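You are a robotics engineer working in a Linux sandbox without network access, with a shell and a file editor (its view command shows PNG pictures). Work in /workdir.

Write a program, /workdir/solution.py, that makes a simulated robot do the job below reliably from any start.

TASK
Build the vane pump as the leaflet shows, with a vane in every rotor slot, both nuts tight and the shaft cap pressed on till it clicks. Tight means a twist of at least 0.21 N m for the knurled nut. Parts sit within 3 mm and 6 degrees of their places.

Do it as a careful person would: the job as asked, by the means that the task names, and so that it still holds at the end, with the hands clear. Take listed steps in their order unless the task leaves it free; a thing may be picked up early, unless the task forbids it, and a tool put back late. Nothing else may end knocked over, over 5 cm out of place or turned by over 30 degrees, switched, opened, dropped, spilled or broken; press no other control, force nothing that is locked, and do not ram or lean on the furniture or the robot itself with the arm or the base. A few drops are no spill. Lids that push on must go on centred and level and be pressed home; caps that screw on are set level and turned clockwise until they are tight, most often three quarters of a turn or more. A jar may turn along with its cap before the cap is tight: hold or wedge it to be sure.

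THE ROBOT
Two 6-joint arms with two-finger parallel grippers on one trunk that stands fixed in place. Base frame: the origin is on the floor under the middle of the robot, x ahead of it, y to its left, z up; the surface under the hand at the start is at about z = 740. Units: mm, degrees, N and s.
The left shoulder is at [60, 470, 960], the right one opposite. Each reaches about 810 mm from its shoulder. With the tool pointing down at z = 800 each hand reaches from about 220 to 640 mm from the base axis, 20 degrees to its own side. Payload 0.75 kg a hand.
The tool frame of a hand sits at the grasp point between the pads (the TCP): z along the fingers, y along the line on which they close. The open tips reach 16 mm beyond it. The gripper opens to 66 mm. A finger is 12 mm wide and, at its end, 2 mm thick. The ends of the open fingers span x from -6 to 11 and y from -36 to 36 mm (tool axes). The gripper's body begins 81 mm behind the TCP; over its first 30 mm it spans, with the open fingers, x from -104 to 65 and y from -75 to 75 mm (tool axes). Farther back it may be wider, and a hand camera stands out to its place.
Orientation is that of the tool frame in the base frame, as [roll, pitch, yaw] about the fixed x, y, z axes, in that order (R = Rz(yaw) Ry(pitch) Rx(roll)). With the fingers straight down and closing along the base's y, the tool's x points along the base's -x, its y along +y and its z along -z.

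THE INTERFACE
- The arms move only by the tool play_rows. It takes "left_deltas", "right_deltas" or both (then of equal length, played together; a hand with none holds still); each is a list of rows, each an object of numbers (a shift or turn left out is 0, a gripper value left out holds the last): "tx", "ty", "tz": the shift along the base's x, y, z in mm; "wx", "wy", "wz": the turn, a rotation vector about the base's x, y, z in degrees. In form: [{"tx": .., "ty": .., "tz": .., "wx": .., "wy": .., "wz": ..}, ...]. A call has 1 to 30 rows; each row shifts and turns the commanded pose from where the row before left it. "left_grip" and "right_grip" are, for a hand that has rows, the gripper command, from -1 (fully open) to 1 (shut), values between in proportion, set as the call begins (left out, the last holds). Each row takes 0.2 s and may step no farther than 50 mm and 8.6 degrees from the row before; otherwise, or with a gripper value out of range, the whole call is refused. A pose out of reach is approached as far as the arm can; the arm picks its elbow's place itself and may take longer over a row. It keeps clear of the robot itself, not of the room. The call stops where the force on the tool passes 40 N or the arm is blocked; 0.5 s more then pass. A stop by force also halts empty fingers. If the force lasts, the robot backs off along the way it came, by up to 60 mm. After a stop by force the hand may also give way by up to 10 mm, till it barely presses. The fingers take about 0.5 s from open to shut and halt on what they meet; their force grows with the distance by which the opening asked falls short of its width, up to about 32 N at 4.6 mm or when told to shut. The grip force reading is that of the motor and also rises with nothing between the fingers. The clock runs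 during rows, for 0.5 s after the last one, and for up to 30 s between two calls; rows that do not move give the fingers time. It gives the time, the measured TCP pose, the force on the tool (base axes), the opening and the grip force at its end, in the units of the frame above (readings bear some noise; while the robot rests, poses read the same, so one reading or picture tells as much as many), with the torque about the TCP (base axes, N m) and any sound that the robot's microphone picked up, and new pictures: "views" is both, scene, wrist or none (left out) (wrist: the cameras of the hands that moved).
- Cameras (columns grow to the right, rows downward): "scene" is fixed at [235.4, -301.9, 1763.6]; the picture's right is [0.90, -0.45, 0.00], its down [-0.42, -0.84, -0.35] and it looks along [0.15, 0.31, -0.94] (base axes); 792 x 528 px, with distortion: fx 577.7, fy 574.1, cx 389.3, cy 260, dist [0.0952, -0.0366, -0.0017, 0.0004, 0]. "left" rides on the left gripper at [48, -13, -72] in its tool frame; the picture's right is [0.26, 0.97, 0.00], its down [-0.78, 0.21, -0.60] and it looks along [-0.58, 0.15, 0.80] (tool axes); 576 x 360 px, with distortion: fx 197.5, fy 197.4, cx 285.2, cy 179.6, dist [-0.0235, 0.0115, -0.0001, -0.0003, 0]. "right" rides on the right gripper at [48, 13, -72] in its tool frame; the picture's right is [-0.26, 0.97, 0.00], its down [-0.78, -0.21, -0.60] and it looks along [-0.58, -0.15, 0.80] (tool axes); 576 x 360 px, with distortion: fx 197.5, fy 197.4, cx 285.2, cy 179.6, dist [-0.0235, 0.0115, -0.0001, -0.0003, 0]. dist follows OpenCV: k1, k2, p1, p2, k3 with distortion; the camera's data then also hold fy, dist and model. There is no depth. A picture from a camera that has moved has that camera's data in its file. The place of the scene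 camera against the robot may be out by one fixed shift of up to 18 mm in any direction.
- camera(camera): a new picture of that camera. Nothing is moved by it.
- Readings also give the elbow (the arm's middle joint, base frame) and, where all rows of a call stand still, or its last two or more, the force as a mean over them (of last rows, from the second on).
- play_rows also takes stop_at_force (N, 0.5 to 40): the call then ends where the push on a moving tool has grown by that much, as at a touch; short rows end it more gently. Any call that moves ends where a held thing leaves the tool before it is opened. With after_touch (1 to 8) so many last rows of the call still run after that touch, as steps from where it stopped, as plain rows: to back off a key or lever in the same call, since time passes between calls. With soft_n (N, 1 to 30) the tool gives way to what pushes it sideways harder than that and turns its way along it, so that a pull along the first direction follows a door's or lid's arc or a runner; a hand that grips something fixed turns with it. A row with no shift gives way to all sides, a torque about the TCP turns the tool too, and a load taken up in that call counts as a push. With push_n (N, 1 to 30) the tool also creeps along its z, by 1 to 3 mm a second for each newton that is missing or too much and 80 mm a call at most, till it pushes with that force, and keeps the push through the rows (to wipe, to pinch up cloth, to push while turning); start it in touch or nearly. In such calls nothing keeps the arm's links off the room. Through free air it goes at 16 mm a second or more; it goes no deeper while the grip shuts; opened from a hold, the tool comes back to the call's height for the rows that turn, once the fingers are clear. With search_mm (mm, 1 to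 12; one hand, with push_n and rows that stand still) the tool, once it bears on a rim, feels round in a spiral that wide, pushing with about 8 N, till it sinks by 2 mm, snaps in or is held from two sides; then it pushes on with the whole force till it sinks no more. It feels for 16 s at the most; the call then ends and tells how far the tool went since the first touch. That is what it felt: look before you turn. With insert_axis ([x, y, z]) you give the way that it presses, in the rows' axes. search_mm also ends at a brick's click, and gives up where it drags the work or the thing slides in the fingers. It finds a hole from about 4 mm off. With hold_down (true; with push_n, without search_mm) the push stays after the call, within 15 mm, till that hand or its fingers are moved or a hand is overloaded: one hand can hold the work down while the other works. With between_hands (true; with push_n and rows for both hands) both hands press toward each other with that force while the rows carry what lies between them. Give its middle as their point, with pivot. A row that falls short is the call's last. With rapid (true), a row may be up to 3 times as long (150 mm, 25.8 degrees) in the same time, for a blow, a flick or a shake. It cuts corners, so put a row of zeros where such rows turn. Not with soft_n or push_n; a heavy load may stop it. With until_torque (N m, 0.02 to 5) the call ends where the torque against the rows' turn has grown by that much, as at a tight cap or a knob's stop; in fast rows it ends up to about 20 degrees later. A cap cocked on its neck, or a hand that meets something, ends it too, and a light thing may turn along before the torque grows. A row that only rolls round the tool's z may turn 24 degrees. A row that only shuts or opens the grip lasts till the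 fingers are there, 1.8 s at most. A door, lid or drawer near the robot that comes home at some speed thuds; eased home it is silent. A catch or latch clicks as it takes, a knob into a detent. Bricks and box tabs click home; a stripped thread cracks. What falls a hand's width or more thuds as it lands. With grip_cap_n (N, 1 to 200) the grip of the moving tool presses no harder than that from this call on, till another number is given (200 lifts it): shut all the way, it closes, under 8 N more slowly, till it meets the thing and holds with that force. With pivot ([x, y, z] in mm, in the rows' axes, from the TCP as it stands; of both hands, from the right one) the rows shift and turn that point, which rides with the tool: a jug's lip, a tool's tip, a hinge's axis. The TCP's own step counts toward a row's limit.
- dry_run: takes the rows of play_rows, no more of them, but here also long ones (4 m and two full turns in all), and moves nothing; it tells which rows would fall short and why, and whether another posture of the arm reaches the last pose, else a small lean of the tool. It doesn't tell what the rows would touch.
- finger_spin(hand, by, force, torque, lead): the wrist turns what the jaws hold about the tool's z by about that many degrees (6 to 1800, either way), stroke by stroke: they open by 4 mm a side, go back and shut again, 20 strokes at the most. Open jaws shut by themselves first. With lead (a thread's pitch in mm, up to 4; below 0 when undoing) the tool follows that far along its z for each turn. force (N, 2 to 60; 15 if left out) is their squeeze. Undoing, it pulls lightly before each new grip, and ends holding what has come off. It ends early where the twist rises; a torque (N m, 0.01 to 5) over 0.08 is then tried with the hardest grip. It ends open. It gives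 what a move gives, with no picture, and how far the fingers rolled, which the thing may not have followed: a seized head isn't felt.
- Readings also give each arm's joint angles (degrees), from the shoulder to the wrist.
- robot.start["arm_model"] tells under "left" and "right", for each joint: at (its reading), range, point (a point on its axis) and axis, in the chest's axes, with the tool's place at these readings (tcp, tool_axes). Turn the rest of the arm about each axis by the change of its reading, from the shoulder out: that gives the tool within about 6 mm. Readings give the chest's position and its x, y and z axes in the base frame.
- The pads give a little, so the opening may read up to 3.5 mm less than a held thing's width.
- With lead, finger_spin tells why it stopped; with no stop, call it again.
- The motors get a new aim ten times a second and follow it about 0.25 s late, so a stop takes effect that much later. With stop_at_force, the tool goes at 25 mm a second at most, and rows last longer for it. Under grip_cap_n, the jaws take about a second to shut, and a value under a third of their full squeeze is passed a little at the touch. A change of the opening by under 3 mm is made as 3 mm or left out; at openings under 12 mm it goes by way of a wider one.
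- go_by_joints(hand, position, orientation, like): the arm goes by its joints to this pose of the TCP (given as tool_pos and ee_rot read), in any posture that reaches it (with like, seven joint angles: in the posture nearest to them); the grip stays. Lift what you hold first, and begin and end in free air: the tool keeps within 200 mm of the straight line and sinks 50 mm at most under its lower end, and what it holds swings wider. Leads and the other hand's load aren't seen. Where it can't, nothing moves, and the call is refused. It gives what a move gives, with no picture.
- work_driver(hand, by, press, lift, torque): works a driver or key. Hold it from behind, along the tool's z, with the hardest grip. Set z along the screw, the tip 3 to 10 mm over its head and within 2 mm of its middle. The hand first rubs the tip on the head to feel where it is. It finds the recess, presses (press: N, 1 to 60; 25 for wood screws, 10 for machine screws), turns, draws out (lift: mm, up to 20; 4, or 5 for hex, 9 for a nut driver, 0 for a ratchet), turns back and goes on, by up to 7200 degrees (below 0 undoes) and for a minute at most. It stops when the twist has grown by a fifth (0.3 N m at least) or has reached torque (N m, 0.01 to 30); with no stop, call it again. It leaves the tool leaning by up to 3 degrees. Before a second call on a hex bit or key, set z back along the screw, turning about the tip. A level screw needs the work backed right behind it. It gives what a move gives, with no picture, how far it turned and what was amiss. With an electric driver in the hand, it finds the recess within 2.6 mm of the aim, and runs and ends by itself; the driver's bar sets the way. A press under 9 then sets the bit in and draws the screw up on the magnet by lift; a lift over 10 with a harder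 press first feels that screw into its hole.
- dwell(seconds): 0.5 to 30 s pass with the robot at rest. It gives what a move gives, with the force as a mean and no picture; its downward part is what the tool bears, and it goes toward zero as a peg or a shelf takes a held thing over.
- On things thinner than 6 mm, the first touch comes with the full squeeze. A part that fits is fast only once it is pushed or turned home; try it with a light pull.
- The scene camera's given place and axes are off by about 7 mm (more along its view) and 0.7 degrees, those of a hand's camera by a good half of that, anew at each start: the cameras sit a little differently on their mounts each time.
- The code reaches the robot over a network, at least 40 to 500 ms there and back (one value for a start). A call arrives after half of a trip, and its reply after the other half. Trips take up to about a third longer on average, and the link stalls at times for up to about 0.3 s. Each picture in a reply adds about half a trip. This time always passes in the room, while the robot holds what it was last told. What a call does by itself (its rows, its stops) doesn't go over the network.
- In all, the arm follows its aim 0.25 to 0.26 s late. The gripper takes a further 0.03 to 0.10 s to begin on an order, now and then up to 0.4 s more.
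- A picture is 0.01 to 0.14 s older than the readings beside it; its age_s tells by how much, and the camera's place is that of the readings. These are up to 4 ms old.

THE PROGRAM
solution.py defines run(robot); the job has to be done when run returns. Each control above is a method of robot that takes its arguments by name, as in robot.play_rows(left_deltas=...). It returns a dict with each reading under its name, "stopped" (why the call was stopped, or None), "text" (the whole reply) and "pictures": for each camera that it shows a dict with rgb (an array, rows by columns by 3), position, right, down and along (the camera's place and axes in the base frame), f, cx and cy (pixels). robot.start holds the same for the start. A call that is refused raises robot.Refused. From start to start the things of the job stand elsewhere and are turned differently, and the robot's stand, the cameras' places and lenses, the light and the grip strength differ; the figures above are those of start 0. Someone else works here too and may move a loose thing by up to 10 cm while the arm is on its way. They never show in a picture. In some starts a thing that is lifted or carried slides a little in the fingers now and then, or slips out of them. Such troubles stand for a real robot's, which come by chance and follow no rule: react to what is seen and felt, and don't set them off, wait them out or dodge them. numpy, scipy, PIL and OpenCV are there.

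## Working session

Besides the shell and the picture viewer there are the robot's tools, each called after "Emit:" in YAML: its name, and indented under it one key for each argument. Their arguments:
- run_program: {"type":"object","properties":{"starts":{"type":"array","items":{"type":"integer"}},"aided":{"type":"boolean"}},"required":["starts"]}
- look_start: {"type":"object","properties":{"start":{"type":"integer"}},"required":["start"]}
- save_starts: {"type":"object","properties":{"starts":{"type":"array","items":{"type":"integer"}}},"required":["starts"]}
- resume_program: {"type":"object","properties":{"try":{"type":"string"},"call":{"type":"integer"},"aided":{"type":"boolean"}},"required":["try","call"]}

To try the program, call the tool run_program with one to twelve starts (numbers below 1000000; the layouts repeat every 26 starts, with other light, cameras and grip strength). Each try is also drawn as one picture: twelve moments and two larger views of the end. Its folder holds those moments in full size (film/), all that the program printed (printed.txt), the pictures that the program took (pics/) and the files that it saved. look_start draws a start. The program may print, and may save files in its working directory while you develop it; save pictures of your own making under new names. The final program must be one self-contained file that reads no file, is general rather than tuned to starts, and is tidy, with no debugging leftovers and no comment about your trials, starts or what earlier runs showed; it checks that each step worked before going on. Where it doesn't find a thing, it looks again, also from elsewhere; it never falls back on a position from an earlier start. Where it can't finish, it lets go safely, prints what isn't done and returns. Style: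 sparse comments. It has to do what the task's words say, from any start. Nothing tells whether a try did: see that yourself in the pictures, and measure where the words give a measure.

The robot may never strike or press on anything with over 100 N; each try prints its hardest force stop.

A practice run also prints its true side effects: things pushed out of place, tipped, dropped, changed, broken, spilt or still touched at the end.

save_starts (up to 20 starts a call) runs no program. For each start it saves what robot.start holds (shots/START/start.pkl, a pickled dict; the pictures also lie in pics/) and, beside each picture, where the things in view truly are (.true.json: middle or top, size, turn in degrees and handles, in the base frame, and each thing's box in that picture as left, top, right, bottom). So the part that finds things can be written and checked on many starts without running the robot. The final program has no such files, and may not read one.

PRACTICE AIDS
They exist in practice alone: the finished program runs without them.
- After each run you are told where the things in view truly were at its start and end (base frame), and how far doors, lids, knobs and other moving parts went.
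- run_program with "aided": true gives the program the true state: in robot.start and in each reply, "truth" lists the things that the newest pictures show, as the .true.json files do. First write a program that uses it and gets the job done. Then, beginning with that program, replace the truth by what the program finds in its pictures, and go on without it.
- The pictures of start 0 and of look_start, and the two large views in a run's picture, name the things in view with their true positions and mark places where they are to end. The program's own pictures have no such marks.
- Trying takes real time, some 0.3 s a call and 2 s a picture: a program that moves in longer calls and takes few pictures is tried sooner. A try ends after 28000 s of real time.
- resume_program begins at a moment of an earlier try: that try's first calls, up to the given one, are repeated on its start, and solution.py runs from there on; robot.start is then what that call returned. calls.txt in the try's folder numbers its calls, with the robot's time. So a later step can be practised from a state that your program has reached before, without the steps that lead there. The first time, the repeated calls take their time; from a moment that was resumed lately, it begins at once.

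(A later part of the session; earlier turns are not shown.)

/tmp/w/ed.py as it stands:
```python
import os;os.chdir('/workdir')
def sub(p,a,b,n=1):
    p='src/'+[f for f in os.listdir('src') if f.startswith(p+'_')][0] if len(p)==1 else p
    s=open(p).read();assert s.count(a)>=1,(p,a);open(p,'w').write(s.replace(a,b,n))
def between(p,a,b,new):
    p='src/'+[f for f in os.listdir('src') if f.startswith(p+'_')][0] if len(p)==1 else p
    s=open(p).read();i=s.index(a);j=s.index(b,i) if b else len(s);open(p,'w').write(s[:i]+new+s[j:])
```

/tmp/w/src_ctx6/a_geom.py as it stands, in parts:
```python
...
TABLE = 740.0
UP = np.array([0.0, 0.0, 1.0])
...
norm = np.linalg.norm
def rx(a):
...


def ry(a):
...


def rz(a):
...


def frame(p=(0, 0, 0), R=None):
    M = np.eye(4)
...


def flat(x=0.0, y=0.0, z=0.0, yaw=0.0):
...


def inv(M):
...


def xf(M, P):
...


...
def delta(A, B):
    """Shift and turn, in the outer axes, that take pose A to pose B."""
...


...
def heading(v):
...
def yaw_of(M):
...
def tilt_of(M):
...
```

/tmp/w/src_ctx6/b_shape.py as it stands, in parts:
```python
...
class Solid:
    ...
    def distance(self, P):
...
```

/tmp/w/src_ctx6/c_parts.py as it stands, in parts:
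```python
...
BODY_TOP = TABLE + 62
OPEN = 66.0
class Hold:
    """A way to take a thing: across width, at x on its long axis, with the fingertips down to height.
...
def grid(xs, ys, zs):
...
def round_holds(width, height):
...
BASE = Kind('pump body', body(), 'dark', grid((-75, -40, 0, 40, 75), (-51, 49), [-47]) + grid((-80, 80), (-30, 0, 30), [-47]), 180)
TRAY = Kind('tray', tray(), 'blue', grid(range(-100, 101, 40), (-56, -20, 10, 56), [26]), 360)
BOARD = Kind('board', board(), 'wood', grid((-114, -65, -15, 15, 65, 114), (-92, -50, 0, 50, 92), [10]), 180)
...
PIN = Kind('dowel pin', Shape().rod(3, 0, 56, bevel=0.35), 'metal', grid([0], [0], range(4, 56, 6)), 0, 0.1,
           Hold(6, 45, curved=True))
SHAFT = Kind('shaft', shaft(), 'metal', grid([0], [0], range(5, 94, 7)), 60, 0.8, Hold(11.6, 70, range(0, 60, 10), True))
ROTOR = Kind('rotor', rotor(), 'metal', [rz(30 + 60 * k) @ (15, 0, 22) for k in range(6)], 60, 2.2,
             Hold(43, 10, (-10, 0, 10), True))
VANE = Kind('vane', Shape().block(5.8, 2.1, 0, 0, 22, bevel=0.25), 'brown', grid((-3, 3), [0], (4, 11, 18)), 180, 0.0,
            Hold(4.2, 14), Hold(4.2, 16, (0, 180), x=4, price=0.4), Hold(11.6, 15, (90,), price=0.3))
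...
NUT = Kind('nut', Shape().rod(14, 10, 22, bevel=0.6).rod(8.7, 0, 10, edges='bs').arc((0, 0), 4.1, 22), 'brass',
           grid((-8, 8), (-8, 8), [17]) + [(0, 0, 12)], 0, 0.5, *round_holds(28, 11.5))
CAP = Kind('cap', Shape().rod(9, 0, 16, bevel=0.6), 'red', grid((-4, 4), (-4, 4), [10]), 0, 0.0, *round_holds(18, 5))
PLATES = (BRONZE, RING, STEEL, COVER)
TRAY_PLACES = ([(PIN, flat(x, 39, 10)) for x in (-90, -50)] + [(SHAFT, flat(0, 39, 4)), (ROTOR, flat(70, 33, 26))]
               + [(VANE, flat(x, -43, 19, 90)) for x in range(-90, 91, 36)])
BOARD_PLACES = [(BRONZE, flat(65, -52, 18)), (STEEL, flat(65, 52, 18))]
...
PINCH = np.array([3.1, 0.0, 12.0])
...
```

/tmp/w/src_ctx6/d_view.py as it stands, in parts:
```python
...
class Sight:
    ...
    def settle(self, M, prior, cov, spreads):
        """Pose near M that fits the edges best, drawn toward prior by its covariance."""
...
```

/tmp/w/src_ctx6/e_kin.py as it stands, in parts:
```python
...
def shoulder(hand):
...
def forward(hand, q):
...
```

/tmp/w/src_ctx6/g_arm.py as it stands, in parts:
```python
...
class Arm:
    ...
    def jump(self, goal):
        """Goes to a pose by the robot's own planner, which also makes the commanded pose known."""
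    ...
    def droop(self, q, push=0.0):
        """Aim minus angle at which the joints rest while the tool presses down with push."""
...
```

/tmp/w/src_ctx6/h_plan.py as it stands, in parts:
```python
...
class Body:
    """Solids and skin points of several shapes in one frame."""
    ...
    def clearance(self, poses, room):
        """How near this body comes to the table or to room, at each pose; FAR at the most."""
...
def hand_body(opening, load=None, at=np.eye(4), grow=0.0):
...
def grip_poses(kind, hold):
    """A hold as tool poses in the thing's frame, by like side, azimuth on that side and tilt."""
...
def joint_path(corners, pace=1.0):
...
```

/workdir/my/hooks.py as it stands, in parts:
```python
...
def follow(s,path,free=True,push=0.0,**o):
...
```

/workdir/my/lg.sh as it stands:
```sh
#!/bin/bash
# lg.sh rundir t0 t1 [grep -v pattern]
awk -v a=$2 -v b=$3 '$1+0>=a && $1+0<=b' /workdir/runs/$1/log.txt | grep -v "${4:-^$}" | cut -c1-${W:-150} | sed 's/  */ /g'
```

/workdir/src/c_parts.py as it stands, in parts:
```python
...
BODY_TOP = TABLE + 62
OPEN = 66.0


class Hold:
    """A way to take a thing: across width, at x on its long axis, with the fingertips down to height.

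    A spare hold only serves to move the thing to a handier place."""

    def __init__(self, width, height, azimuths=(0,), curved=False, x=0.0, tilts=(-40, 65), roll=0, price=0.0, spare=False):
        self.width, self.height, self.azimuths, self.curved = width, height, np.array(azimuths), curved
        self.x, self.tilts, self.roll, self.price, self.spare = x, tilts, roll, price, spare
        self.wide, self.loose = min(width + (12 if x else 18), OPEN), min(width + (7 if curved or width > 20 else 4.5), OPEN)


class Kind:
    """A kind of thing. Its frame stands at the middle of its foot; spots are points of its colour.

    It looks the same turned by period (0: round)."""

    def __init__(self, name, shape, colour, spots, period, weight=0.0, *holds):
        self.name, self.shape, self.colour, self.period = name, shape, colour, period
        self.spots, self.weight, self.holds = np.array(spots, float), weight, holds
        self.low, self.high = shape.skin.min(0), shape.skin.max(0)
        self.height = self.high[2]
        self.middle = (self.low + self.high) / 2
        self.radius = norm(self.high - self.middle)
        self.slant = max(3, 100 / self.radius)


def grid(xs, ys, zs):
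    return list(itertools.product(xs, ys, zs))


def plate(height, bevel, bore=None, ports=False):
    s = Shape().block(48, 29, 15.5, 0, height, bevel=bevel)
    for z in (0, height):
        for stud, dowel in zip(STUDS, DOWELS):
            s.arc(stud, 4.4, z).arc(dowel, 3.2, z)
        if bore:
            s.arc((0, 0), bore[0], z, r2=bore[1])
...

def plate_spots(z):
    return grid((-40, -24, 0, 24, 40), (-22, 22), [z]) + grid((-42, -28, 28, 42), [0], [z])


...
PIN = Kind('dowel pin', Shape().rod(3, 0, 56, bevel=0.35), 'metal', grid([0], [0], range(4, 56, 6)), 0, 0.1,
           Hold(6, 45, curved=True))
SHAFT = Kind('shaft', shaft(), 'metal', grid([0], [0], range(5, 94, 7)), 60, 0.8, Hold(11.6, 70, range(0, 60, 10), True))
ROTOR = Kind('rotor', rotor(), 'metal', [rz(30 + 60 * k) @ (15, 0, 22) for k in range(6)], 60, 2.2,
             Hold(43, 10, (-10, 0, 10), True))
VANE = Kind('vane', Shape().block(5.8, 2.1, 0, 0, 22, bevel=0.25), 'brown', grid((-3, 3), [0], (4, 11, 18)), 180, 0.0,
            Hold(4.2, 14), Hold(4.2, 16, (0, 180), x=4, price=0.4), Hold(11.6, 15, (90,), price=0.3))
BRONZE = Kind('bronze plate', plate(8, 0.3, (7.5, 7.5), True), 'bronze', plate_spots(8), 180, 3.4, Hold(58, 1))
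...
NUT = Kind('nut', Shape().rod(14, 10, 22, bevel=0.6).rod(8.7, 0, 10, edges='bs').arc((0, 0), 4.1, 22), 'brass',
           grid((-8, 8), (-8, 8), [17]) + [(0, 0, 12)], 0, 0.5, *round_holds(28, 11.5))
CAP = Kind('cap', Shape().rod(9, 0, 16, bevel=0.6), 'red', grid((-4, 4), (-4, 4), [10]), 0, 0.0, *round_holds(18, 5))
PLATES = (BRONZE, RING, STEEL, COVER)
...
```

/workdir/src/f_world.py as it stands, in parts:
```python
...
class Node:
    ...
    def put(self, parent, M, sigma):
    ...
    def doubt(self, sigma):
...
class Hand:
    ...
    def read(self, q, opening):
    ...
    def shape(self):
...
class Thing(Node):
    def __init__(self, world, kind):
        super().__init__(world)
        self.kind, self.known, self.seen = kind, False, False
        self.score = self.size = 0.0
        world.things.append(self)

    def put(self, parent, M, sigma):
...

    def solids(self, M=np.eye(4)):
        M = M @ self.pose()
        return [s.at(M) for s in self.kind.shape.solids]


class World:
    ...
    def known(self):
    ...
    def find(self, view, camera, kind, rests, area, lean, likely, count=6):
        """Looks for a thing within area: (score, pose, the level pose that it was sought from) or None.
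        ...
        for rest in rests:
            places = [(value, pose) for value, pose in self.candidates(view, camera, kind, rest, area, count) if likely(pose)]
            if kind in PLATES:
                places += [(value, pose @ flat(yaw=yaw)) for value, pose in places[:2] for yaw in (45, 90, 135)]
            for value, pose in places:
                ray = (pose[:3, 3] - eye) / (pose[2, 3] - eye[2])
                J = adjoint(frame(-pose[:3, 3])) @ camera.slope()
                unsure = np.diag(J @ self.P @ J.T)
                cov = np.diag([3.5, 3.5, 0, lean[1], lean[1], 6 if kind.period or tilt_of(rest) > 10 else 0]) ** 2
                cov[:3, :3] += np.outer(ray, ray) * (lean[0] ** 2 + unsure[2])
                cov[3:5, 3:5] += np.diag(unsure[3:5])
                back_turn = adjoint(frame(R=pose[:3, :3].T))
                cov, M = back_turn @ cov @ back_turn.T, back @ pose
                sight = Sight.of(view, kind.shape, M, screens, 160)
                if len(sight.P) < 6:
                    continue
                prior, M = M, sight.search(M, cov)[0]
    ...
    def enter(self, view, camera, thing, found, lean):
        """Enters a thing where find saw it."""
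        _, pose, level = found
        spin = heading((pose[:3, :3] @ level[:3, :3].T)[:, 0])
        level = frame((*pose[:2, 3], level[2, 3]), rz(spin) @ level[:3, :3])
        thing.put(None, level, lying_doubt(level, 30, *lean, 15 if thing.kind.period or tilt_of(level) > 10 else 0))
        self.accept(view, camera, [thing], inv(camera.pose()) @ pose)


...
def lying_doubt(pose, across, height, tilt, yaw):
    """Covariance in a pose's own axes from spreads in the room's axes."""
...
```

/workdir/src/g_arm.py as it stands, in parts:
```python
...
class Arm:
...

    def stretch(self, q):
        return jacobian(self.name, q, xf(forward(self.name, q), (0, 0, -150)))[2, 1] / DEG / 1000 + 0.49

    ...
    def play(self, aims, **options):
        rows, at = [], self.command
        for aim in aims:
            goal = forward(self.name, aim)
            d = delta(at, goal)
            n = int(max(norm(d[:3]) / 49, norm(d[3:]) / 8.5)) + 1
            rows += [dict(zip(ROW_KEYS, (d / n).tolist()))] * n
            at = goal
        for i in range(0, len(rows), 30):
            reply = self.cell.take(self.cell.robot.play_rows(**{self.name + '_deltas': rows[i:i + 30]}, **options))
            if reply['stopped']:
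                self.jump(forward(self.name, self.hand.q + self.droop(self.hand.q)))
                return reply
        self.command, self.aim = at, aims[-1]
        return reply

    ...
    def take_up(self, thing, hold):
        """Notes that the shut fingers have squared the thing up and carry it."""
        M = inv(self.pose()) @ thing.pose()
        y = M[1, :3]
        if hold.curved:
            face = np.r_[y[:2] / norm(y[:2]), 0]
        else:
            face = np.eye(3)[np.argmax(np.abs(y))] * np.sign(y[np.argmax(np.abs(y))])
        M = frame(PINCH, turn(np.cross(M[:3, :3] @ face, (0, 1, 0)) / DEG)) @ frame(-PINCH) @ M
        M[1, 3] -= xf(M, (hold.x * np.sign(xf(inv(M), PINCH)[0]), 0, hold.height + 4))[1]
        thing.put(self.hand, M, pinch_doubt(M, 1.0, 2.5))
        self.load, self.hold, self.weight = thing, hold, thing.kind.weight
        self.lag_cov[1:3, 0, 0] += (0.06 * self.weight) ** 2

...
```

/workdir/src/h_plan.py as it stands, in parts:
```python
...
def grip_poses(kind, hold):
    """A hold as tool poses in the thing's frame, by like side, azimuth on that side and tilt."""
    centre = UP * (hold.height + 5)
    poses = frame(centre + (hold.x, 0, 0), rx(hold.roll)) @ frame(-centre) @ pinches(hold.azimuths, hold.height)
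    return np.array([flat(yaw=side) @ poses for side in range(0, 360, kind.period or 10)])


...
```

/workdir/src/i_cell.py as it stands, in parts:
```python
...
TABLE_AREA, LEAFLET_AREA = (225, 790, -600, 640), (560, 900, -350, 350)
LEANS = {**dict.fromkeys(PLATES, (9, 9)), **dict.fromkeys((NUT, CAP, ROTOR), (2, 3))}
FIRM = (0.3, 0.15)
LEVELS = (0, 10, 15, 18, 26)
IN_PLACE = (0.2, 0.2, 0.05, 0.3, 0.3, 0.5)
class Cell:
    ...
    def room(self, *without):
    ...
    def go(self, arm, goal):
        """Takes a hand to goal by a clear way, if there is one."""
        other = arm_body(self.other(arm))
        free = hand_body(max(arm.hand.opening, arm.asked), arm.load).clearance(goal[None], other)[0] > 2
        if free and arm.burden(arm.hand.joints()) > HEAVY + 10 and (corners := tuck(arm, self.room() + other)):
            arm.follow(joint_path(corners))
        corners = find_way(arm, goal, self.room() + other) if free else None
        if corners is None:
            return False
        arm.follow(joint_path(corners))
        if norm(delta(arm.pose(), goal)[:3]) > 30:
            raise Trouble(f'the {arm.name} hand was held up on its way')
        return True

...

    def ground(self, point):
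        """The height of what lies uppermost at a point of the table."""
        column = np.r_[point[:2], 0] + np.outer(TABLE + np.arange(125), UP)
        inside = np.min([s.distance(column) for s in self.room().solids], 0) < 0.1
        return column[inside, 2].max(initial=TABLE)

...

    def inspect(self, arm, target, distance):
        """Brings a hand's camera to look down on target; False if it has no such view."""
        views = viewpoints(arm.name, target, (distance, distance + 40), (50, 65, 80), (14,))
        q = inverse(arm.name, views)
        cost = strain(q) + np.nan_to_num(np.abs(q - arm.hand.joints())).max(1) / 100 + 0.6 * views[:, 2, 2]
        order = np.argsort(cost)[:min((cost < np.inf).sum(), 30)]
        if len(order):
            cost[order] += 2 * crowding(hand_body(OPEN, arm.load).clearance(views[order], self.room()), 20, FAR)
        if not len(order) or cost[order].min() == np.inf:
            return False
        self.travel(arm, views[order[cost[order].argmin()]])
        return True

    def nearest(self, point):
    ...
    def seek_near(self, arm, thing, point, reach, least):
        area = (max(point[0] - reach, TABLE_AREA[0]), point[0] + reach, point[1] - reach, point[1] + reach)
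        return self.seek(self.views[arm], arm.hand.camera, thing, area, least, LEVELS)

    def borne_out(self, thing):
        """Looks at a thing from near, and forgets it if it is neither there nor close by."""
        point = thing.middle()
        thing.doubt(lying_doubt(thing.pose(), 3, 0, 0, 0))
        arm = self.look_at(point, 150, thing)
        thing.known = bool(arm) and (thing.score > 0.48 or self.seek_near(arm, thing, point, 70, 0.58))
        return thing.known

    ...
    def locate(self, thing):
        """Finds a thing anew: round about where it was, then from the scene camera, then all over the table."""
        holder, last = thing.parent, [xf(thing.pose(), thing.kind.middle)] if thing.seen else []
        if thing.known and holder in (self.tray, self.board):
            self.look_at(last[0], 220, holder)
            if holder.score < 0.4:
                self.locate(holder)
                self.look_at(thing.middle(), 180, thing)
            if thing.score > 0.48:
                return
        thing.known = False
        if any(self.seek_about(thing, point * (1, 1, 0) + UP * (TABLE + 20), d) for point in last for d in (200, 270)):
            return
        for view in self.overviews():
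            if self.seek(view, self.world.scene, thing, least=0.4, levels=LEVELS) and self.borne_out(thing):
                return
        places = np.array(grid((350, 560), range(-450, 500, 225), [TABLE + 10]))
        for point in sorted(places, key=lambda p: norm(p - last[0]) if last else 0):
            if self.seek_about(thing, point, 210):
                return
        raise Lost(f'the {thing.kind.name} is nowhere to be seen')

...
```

```bash
cd /workdir; grep -H "slipped from\|left the tool\|thud\|heard" runs/0[12]*/log.txt runs/03*/log.txt | grep -v snap | cut -c1-190 | head -40; cat /tmp/w/slide.py | head -30; ls runs | wc -l
```

```text
runs/022_start12/log.txt:1029.3 STOPPED play_rows stopped in row 15 (right hand): the held thing left the tool; the commanded pose is now the measured one
runs/022_start12/log.txt:1029.3 TEXT stopped in row 15 (right hand): the held thing left the tool; the commanded pose is now the measured one
runs/022_start12/log.txt:1030.4    stroke -60 True {'until_torque': 0.2} went -46 | stop stopped in row 15 (right hand): the held thing left the tool; the commanded pose is now the measured 
runs/024_start39/log.txt:2462.1 STOPPED play_rows stopped in row 8 (left hand): the held thing left the tool; the commanded pose is now the measured one
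runs/024_start39/log.txt:2462.1 TEXT heard: thud
runs/024_start39/log.txt:2462.1 TEXT stopped in row 8 (left hand): the held thing left the tool; the commanded pose is now the measured one
runs/024_start39/log.txt:2462.1 PRINT pressing the cap on: the cap has slipped from the fingers
runs/030_start111/log.txt:2186.4 STOPPED play_rows stopped in row 16 (left hand): the held thing left the tool; the commanded pose is now the measured one
runs/030_start111/log.txt:2186.4 TEXT stopped in row 16 (left hand): the held thing left the tool; the commanded pose is now the measured one
runs/030_start111/log.txt:2718.3 STOPPED play_rows stopped in row 15 (left hand): the held thing left the tool; the commanded pose is now the measured one
runs/030_start111/log.txt:2718.3 TEXT stopped in row 15 (left hand): the held thing left the tool; the commanded pose is now the measured one
runs/030_start111/log.txt:3808.7 STOPPED play_rows stopped in row 2 (right hand): the held thing left the tool; the commanded pose is now the measured one
runs/030_start111/log.txt:3808.7 TEXT stopped in row 2 (right hand): the held thing left the tool; the commanded pose is now the measured one
runs/030_start111/log.txt:3809.7 PRINT pressing the cap on: the cap has slipped from the fingers
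runs/030_start28/log.txt:1515.2 STOPPED play_rows stopped in row 9 (left hand): the held thing left the tool; the commanded pose is now the measured one
runs/030_start28/log.txt:1515.2 TEXT heard: thud
runs/030_start28/log.txt:1515.2 TEXT stopped in row 9 (left hand): the held thing left the tool; the commanded pose is now the measured one
import re,glob,sys,numpy as np
for f in sorted(glob.glob('/workdir/runs/%s*/log.txt'%sys.argv[1])):
    last=None;o=[];n=0
    for l in open(f):
        if ' grip ' in l: last=None
        m=re.search(r'look (\d+).* (\w+):[\d.]+/\d+ held \[([^\]]*)\] t([\d.]+) inB \[([^\]]*)\]',l)
        if m:
            p=np.array(m[3].split(),float);b=np.array(m[5].split(),float)
            if last is None: k=0;n+=1
            else:
                k+=1
                if np.linalg.norm(p-last)>2.2 and k<=3: o.append('%s:%s#%d %.0f'%(m[1],m[2],k,np.linalg.norm(p-last)))
            last=p
    if n: print(f.split('/')[3],n,' '.join(o))
71
```

```bash
cd /workdir; my/lg.sh 024_start39 2435 2500 "allow a turn" | head -40; echo; my/lg.sh 030_start28 1495 1560 "allow a turn" | head -40
```

```text
2435.4 look 414 l[-0.2 0.1 0.2] r[0 0 -0.1] body:0.78/198 cap:0.69/41 held [1.2 -0.2 24.8] t1.3 inB [-2.5 2.9 72 149.7]
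2435.4 off [3.6 -1.3 10 -0.4 -1.4 -0.3]
2438.4 mv l 7 c [471 51 894] miss [3.4 1.3 4.3] 1.4 Fz 6
2439.2 look 415 l[-0.1 0.1 0] r[0 0 0] body:0.79/197 cap:0.67/39 held [1.3 -0.3 24.6] t1.9 inB [-1.8 3.1 71.9 149.7]
2439.2 off [3.1 -1.8 9.9 1.5 -0.6 -0.3]
2441.3 mv l 3 c [471 51 903] miss [1.9 -0.2 1.4] 1.2 Fz -1
2442.2 look 416 l[0.1 -0.1 0.1] r[0 0 0] body:0.78/194 cap:0.70/37 held [1.3 -0.3 24.7] t1.5 inB [-0.3 1.8 77.9 150.1]
2443.6 mv l 1 [471 51 902] miss [2.4 0.6 2.2] 1.2 Fz -1
2444.6 mv l 1 [471 51 902] miss [0.8 0.4 7.1] 0.7 Fz -2
2445.5 look 417 l[0.1 -0.1 -0.2] r[0 0 0] body:0.79/193 cap:0.76/37 held [1.3 -0.3 24.7] t1.8 inB [-0.4 0.9 82.9 150]
2446.8 mv l 1 [471 51 902] miss [1.1 0 7.2] 0.5 Fz -1
2447.9 mv l 1 [471 51 902] miss [2.1 0.4 11.7] 0.7 Fz 2
2448.7 look 418 l[-0.1 -0.1 0] r[0 0 0] body:0.79/182 cap:0.75/37 held [1.3 -0.3 24.7] t1.7 inB [-0.3 2.1 87.5 150.1]
2450.1 mv l 1 [471 51 902] miss [2.1 -0.1 11.2] 0.6 Fz 1
2451.0 mv l 1 [471 51 902] miss [2.1 -0.1 11.1] 0.6 Fz 2
2451.8 look 419 l[0 0 0] r[0 0 0] body:0.77/180 cap:0.74/37 held [1.3 -0.4 24.8] t1.7 inB [-0.3 1.9 87.1 150.1]
2454.6 mv l 7 c [471 51 900] miss [2.1 1.2 -0.6] 1.5 Fz 2
2455.5 look 420 l[-0.1 -0.1 0.2] r[0 0 0] body:0.78/197 cap:0.70/37 held [1.2 -0.3 24.9] t1.6 inB [-1.7 1.8 73.2 150.2]
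2455.5 off [2.3 -0.7 11.2 1.2 -0.8 0.2]
2458.2 mv l 7 c [471 51 895] miss [4.3 1.4 3] 1.2 Fz 5
2459.1 look 421 l[-0.2 0.4 0] r[0 0 0] body:0.77/199 cap:0.67/37 held [1.2 -0.3 25] t1.9 inB [-2.4 4.1 71.7 150.1]
2459.1 off [4.1 -2.3 9.7 1.5 -0.7 0.1]
2462.1 STOPPED play_rows stopped in row 8 (left hand): the held thing left the tool; the commanded pose is now the measured one
2462.1 TEXT heard: thud
2462.1 TEXT stopped in row 8 (left hand): the held thing left the tool; the commanded pose is now the measured one
2462.1 mv l 7 c [470 51 893] miss [1.6 1.3 -0.3] 1.5 Fz 2
2462.1 PRINT pressing the cap on: the cap has slipped from the fingers
2463.6 mv l 3 c [472 52 903] miss [-0.8 2 2.9] 0.4 Fz -4
2465.7 mv l 6 [403 64 900] miss [-3.9 2.3 1.5] 0.4 Fz -1
2466.5 look 422 l[0 -1.1 0.2] 
2467.9 mv l 1 [383 64 923] miss [-0.6 -2 2.4] 0.8 Fz -4
2468.8 look 423 l[-0.2 -0.1 -0.5] 
2476.7 mv l 30 [230 640 1020] miss [0.6 -3.7 3.6] 1.1 Fz 1
2482.4 mv r 20 [230 -640 1020] miss [0.1 -5.6 -0.5] 0.8 Fz 1
2488.3 mv r 22 [550 -86 898] miss [-4.3 0.6 0.6] 0.5 Fz 0
2489.2 look 424 r[-1.1 5.5 -3.5] 
2491.5 mv r 5 [374 -40 915] miss [-3 -0.5 -0.7] 0.4 Fz -1
2492.3 look 425 r[3.8 0 -0.2] 
2497.1 mv l 18 [561 271 915] miss [-6.1 -4.3 -4] 2.7 Fz 0
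2498.0 look 426 l[0 -0.4 -2.8] 

1496.0 mv l 11 [527 343 833] miss [1.5 2 0] 0.4 Fz -2
1496.9 look 286 l[1.6 -1.5 0.5] board:0.73/204 steel:0.75/183
1499.8 mv l 5 [532 329 790] miss [2.4 1.8 0.9] 0.6 Fz 2
1500.7 look 287 l[-0.4 -0.3 0.4] board:0.63/192 steel:0.71/257
1502.3 mv l 2 [531 329 787] miss [1.4 0.9 -0.3] 0.3 Fz 3
1503.3 mv l 1 [531 329 786] miss [0.1 -0.3 -1] 0.3 Fz 2
1504.6 mv l 2 c [531 329 778] miss [0.3 0.1 0] 0.3 Fz 3
1505.6 look 288 l[0.1 -0.1 0.1] board:0.62/183 steel:0.68/279
1507.5 grip l 0 -> 57.6 [0.1 0.3 -0.8]
1508.5 look 289 l[-0.7 -0.1 0.1] steel:0.74/276 held [4.5 0 18.3] t0.6 inB [-232 54.7 -43.8 9.1]
1510.9 mv l 6 [531 330 817] miss [0.5 -0.1 -2.7] 0.5 Fz -9
1511.9 look 290 l[0.7 0.3 -1] steel:0.68/276 held [4.5 0 18.4] t0.6 inB [-232.1 55.8 -7.3 9.4]
1515.2 STOPPED play_rows stopped in row 9 (left hand): the held thing left the tool; the commanded pose is now the measured one
1515.2 TEXT heard: thud
1515.2 TEXT stopped in row 9 (left hand): the held thing left the tool; the commanded pose is now the measured one
1516.1 mv l 10 [477 98 922] miss [34.1 69 -8] 2.8 Fz -0
1516.1 PRINT fitting the steel plate: the left hand was held up on its way
1518.7 grip r 30.3 -> 30.3 [-0.4 -0.3 -0.8]
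1519.8 mv l 1 [523 192 880] miss [2.2 3 1] 0.4 Fz 2
1520.8 look 291 l[0.1 0.1 1.7] 
1522.4 mv l 2 [535 230 863] miss [1.6 1 -0.2] 0.4 Fz 3
1523.4 look 292 l[-0.5 -0.6 0.9] steel:0.96/148
1526.3 mv l 3 [522 231 821] miss [-0.4 0.3 -0.3] 0.4 Fz -3
1527.3 look 293 l[-0.5 -0.6 0.2] steel:0.86/176
1530.0 mv l 5 [521 212 780] miss [0.1 0.9 -0.2] 0.3 Fz 3
1531.0 look 294 l[0 -0.9 0.1] steel:0.80/247
1532.4 mv l 1 [522 212 777] miss [2 -0.2 1.5] 0.5 Fz 2
1533.3 mv l 1 [522 212 779] miss [0.2 -0.3 0.1] 0.1 Fz 2
1534.7 mv l 2 c [522 212 769] miss [-0.6 -0.1 -1] 0.2 Fz 2
1535.6 look 295 l[0 -0.5 0.3] steel:0.78/277
1537.6 grip l 0 -> 57.6 [0.1 0 -0.1]
1538.5 look 296 l[0 0 0] steel:0.79/276 held [4.8 0 18.1] t10.0 inB [-110.6 45.6 -53.3 1.3]
1540.9 mv l 6 [521 211 808] miss [-0.3 0.8 -4.4] 0.6 Fz -9
1541.9 look 297 l[0 0 0] steel:0.76/273 held [4.8 0 18.1] t9.9 inB [-111.8 45.2 -17.4 1.5]
1548.0 mv l 20 [477 98 921] miss [-0.2 0.9 3.7] 0.3 Fz -5
1549.0 look 298 l[0 0 0] body:0.00/0 steel:0.70/271 held [4.8 0 18.2] t0.3 inB [-1.7 0.9 103.2 0.5]
```

```bash
cd /workdir; python /tmp/w/slide.py 0 | cut -c1-200 | tail -50
```

```text
014_start0 4 
016_start0 1 9:pin#2 11 10:pin#3 5
016_start3 1 
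017_start0 4 8:pin#1 2 10:pin#3 4 65:shaft#3 2
017_start3 4 23:pin#3 4
018_start0 2 
019_start0 5 
019_start1 3 10:bronze#3 6 68:shaft#2 2 69:shaft#3 5
019_start10 8 
019_start12 2 8:shaft#1 7 10:shaft#3 8 29:cap#3 3
019_start13 1 
019_start9 2 27:shaft#1 7 29:shaft#3 5
020_start0 5 
020_start1 3 8:pin#1 2
020_start12 7 125:cover#3 4
020_start13 1 
020_start6 7 65:ring#3 9
020_start9 6 28:shaft#1 5 30:shaft#3 3 55:rotor#3 4 122:vane#3 3
024_start26 19 223:vane#3 3 251:vane#3 4
024_start28 12 56:shaft#1 2 393:vane#1 3
024_start39 20 119:ring#1 3 142:vane#1 3
024_start40 18 126:vane#1 3 204:vane#1 3 226:vane#1 4
024_start49 19 9:nut#2 5 29:pin#1 10 224:vane#3 3 275:cover#2 4
026_start0 1 
026_start28 1 
027_start0 2 
027_start28 2 16:ring#2 8
029_start123 2 
029_start30 1 
030_start108 19 
030_start111 18 
030_start117 22 270:nut#2 3
030_start121 20 148:vane#1 3 171:vane#3 2
030_start28 21 21:pin#1 3 50:pin#1 4 52:pin#3 4 178:vane#1 2 202:vane#3 5
030_start39 22 8:pin#1 3
031_start117 1 
```

```bash
cd /workdir; cp -r src /tmp/w/src_ctx7; cat > /tmp/w/e1.py <<'E'
exec(open('/tmp/w/ed.py').read())
# ---- parts
between('c','class Hold:','def grid(','''class Hold:
    """A way to take a thing that lies in a rest: across width, at x along it, with the fingertips down to height.

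    A spare hold only serves to move the thing to a handier place."""

    def __init__(self, width, height, azimuths=(0,), curved=False, x=0.0, tilts=(-40, 65), roll=0, price=0.0, spare=False,
                 rest=UPRIGHT):
        self.width, self.height, self.azimuths, self.curved = width, height, np.array(azimuths), curved
        self.x, self.tilts, self.roll, self.price, self.spare, self.rest = x, tilts, roll, price, spare, rest
        self.wide, self.loose = min(width + (12 if x else 18), OPEN), min(width + (7 if curved or width > 20 else 4.5), OPEN)

    def suits(self, pose):
        return abs(tilt_of(pose) - tilt_of(self.rest)) < 45


class Kind:
    """A kind of thing. Its frame stands at the middle of its foot; spots are points of its colour.

    It looks the same turned by period (0: round). Its rests are the ways it can lie, upright first."""

    def __init__(self, name, shape, colour, spots, period, weight=0.0, *holds):
        self.name, self.shape, self.colour, self.period = name, shape, colour, period
        self.spots, self.weight, self.holds = np.array(spots, float), weight, holds
        self.rests = list({rest.tobytes(): rest for rest in [UPRIGHT] + [hold.rest for hold in holds]}.values())
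        self.low, self.high = shape.skin.min(0), shape.skin.max(0)
        self.height = self.high[2]
        self.middle = (self.low + self.high) / 2
        self.radius = norm(self.high - self.middle)
        self.slant = max(3, 100 / self.radius)

    def depth(self, hold):
        """How far the fingertips reach down past the top."""
        return xf(hold.rest, self.shape.skin)[:, 2].max() - hold.height


''')
sub('c','OPEN = 66.0\n','OPEN = 66.0\nUPRIGHT = np.eye(4)\n')
sub('c','''def plate_spots(z):''','''def side_hold(width, height, x, length, radius, yaw=0, **more):
    """A hold on a thing that lies with its top toward x and its axis at the height radius."""
    return Hold(width, height, (0, 180), x=x, rest=frame((-length / 2, 0, radius), ry(90) @ rz(yaw)), **more)


def tumbled_holds(width, x, length):
    return (side_hold(width, width / 2 - 6.5, x, length, width / 2, curved=True, spare=True),
            Hold(width, 2, curved=True, spare=True, rest=frame(UP * length, rx(180))))


def plate_spots(z):''')
sub('c','''           Hold(6, 45, curved=True))''','''           Hold(6, 45, curved=True), side_hold(6, 0.4, 15, 56, 3, curved=True))''')
sub('c','''60, 0.8, Hold(11.6, 70, range(0, 60, 10), True))''','''60, 0.8, Hold(11.6, 70, range(0, 60, 10), True),
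             side_hold(11.6, 1, 15, 94, 7, curved=True))''')
sub('c','''Hold(43, 10, (-10, 0, 10), True))''','''Hold(43, 10, (-10, 0, 10), True), tumbled_holds(43, 2, 22)[0])''')
sub('c','''Hold(11.6, 15, (90,), price=0.3))''','''Hold(11.6, 15, (90,), price=0.3),
            side_hold(11.6, 0.4, 4, 22, 2.1, 90, spare=True), side_hold(4.2, 2, 4, 22, 5.8, spare=True))''')
sub('c','*round_holds(28, 11.5))','*round_holds(28, 11.5), *tumbled_holds(28, 5, 22))')
sub('c','''0, 0.0, *round_holds(18, 5))''','''0, 0.0,
           *round_holds(18, 5), *tumbled_holds(18, 1, 16))''')
# ---- world
sub('f','''    def solids(self, M=np.eye(4)):''','''    def oriented(self):
        """Whether a turn about the vertical shows on it."""
        return bool(self.kind.period) or abs(self.pose()[2, 2]) < 0.7

    def unsettle(self, across, height, tilt, yaw):
        self.doubt(lying_doubt(self.pose(), across, height, tilt, yaw * self.oriented()))

    def lay(self, level):
        """Puts it level in the nearest of its rests, at a height."""
        pose, middle, kind = self.pose(), self.middle(), self.kind
        rest = min(kind.rests, key=lambda r: abs(tilt_of(r) - tilt_of(pose)) + abs(xf(r, kind.middle)[2] + level - middle[2]))
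        self.put(None, flat(*middle[:2], level, heading(pose[:3, :3] @ rest[0, :3])) @ rest, np.zeros(6))

    def solids(self, M=np.eye(4)):''')
sub('f','''        thing.put(None, level, lying_doubt(level, 30, *lean, 15 if thing.kind.period or tilt_of(level) > 10 else 0))
''','''        thing.put(None, level, np.zeros(6))
        thing.unsettle(30, *lean, 15)
''')
sub('f','''6 if kind.period or tilt_of(rest) > 10 else 0]''','''6 if kind.period or abs(rest[2, 2]) < 0.7 else 0]''')
# ---- arm
sub('g','''    def stretch(self, q):''','''    def settle(self, *aims):
        """Makes the commanded pose known again; a stop, or a row that falls short, leaves it elsewhere than asked."""
        for aim in (*aims, self.hand.q + self.droop(self.hand.q), self.hand.q):
            try:
                return self.jump(forward(self.name, aim))
            except self.cell.robot.Refused:
                self.command, self.aim = self.reading, self.hand.q

    def stretch(self, q):''')
sub('g','''            if reply['stopped']:
                self.jump(forward(self.name, self.hand.q + self.droop(self.hand.q)))
''','''            if reply['stopped'] or 'out of reach' in reply['text']:
                self.settle()
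''')
sub('g','''        M[1, 3] -= xf(M, (hold.x * np.sign(xf(inv(M), PINCH)[0]), 0, hold.height + 4))[1]
''','''        M[1, 3] -= xf(M, thing.kind.middle)[1]
''')
# ---- plan
sub('h','''    return np.array([flat(yaw=side) @ poses for side in range(0, 360, kind.period or 10)])
''','''    return np.array([flat(yaw=side) @ inv(hold.rest) @ poses for side in range(0, 360, kind.period or 10)])


def above_ground(kind, hold, rest):
    """Which grips of a hold keep the hand off the table while the thing lies on it in a rest."""
    grips = flat(z=TABLE + 1.5) @ rest @ grip_poses(kind, hold)
    return (hand_body(hold.width).clearance(grips.reshape(-1, 4, 4), Body()) > 0.5).reshape(grips.shape[:-2])
''')
E
python /tmp/w/e1.py; grep -n "hold.x" src/*.py
```

```text
src/h_plan.py:73:    poses = frame(centre + (hold.x, 0, 0), rx(hold.roll)) @ frame(-centre) @ pinches(hold.azimuths, hold.height)
```

```bash
cd /workdir; cat > /tmp/w/e2.py <<'E'
exec(open('/tmp/w/ed.py').read())
sub('g','''        M[1, 3] -= xf(M, thing.kind.middle)[1]
''','''        M[1, 3] -= xf(M, (hold.x * np.sign(xf(inv(M), PINCH)[0]) * hold.suits(UPRIGHT), 0, 0))[1]
''')
# ---- cell
sub('i','''        arm.follow(joint_path(corners))
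        if norm(delta(arm.pose(), goal)[:3]) > 30:''','''        arm.follow(joint_path(corners))
        if norm(delta(arm.pose(), goal)[:3]) > 4:
            arm.settle(arm.aim)
        if norm(delta(arm.pose(), goal)[:3]) > 30:''')
between('i','    def ground(self, point):','    def inspect(','''    def ground(self, points):
        """The height of what lies uppermost at points of the table."""
        heights = TABLE + np.arange(125)
        columns = (points * (1, 1, 0))[:, None] + np.outer(heights, UP)
        inside = np.any([s.distance(columns) < 0.1 for s in self.room().solids if s.radius > 32], 0)
        return np.where(inside, heights, TABLE).max(-1)

    def seek(self, view, camera, thing, area=TABLE_AREA, least=0.5, anyhow=False):
        """Looks for a thing that stands on the table, or that lies anyhow on anything, and enters it."""
        kind, lean = thing.kind, LEANS.get(thing.kind, FIRM)
        thing.known = False
        twins = [t.middle() for t in self.world.known() if t.kind is kind]

        def likely(pose):
            if any(norm((xf(pose, kind.middle) - twin)[:2]) < kind.high[0] + 6 for twin in twins):
                return False
            under = self.ground(xf(pose, kind.spots)) - xf(pose, kind.shape.skin)[:, 2].min() if len(levels) > 1 else [0]
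            return min(under) < 4 and max(under) > -4

        levels = [BODY_TOP if kind is BASE else TABLE + 7 if kind in PLATES else TABLE]
        if anyhow and kind.holds and kind not in PLATES:
            levels = TABLE + np.array(LEVELS)
            levels = np.r_[levels, self.ground(self.base.pose()[None, :3, 3])] if self.base.known else levels
        rests = kind.rests[kind in (PIN, SHAFT):] if anyhow and thing.fell else kind.rests[:1]
        found = self.world.find(view, camera, kind, [flat(z=z) @ rest for z in levels for rest in rests], area, lean, likely)
        if not found or found[0] < least:
            return False
        score, pose, level = found
        if kind in (BASE, BOARD, TRAY) and yaw_of(pose) > 0:
            pose, level = pose @ flat(yaw=180), level @ flat(yaw=180)
        if kind in (PIN, VANE) and pose[:2, 2] @ (pose[:3, 3] - shoulder(self.nearest(pose[:3, 3]).name))[:2] > 30:
            pose, level = (M @ frame(UP * kind.height, ry(180)) @ flat(yaw=180 * (kind is PIN)) for M in (pose, level))
        self.world.enter(view, camera, thing, (score, pose, level), lean)
        contents = {TRAY: zip(self.pins + [self.shaft, self.rotor] + self.vanes, TRAY_PLACES),
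                    BOARD: zip((self.bronze, self.steel), BOARD_PLACES)}
        for part, (_, M) in contents.get(kind, ()):
            if not part.seen:
                part.put(thing, M, IN_PLACE)
        return True

''')
sub('i','''thing, area, least, LEVELS)''','''thing, area, least, True)''')
sub('i','''least=0.4, levels=LEVELS)''','''least=0.4, anyhow=True)''')
sub('i','''        thing.doubt(lying_doubt(thing.pose(), 3, 0, 0, 0))
''','''        thing.unsettle(3, 0, 0, 0)
''')
sub('i','''LEANS = {**dict.fromkeys(PLATES, (9, 9)), **dict.fromkeys((NUT, CAP, ROTOR), (2, 3))}''','''LEANS = {**dict.fromkeys(PLATES, (9, 9)), **dict.fromkeys((NUT, CAP, ROTOR, PIN, SHAFT, VANE), (2, 3))}''')
sub('f','''        self.kind, self.known, self.seen = kind, False, False''','''        self.kind, self.known, self.seen, self.fell = kind, False, False, False''')
E
python /tmp/w/e2.py; grep -n "LEANS" src/*.py
```

```text
src/i_cell.py:4:LEANS = {**dict.fromkeys(PLATES, (9, 9)), **dict.fromkeys((NUT, CAP, ROTOR, PIN, SHAFT, VANE), (2, 3))}
src/i_cell.py:118:        kind, lean = thing.kind, LEANS.get(thing.kind, FIRM)
src/i_cell.py:232:                    self.seek(view, self.world.scene, thing, area, 0.55 if thing.kind in LEANS else 0.4)
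src/j_hands.py:156:                root.doubt(lying_doubt(root.pose(), 3, *LEANS.get(root.kind, (0, 0)), 1.5 * bool(root.kind.period)) / 2)
```

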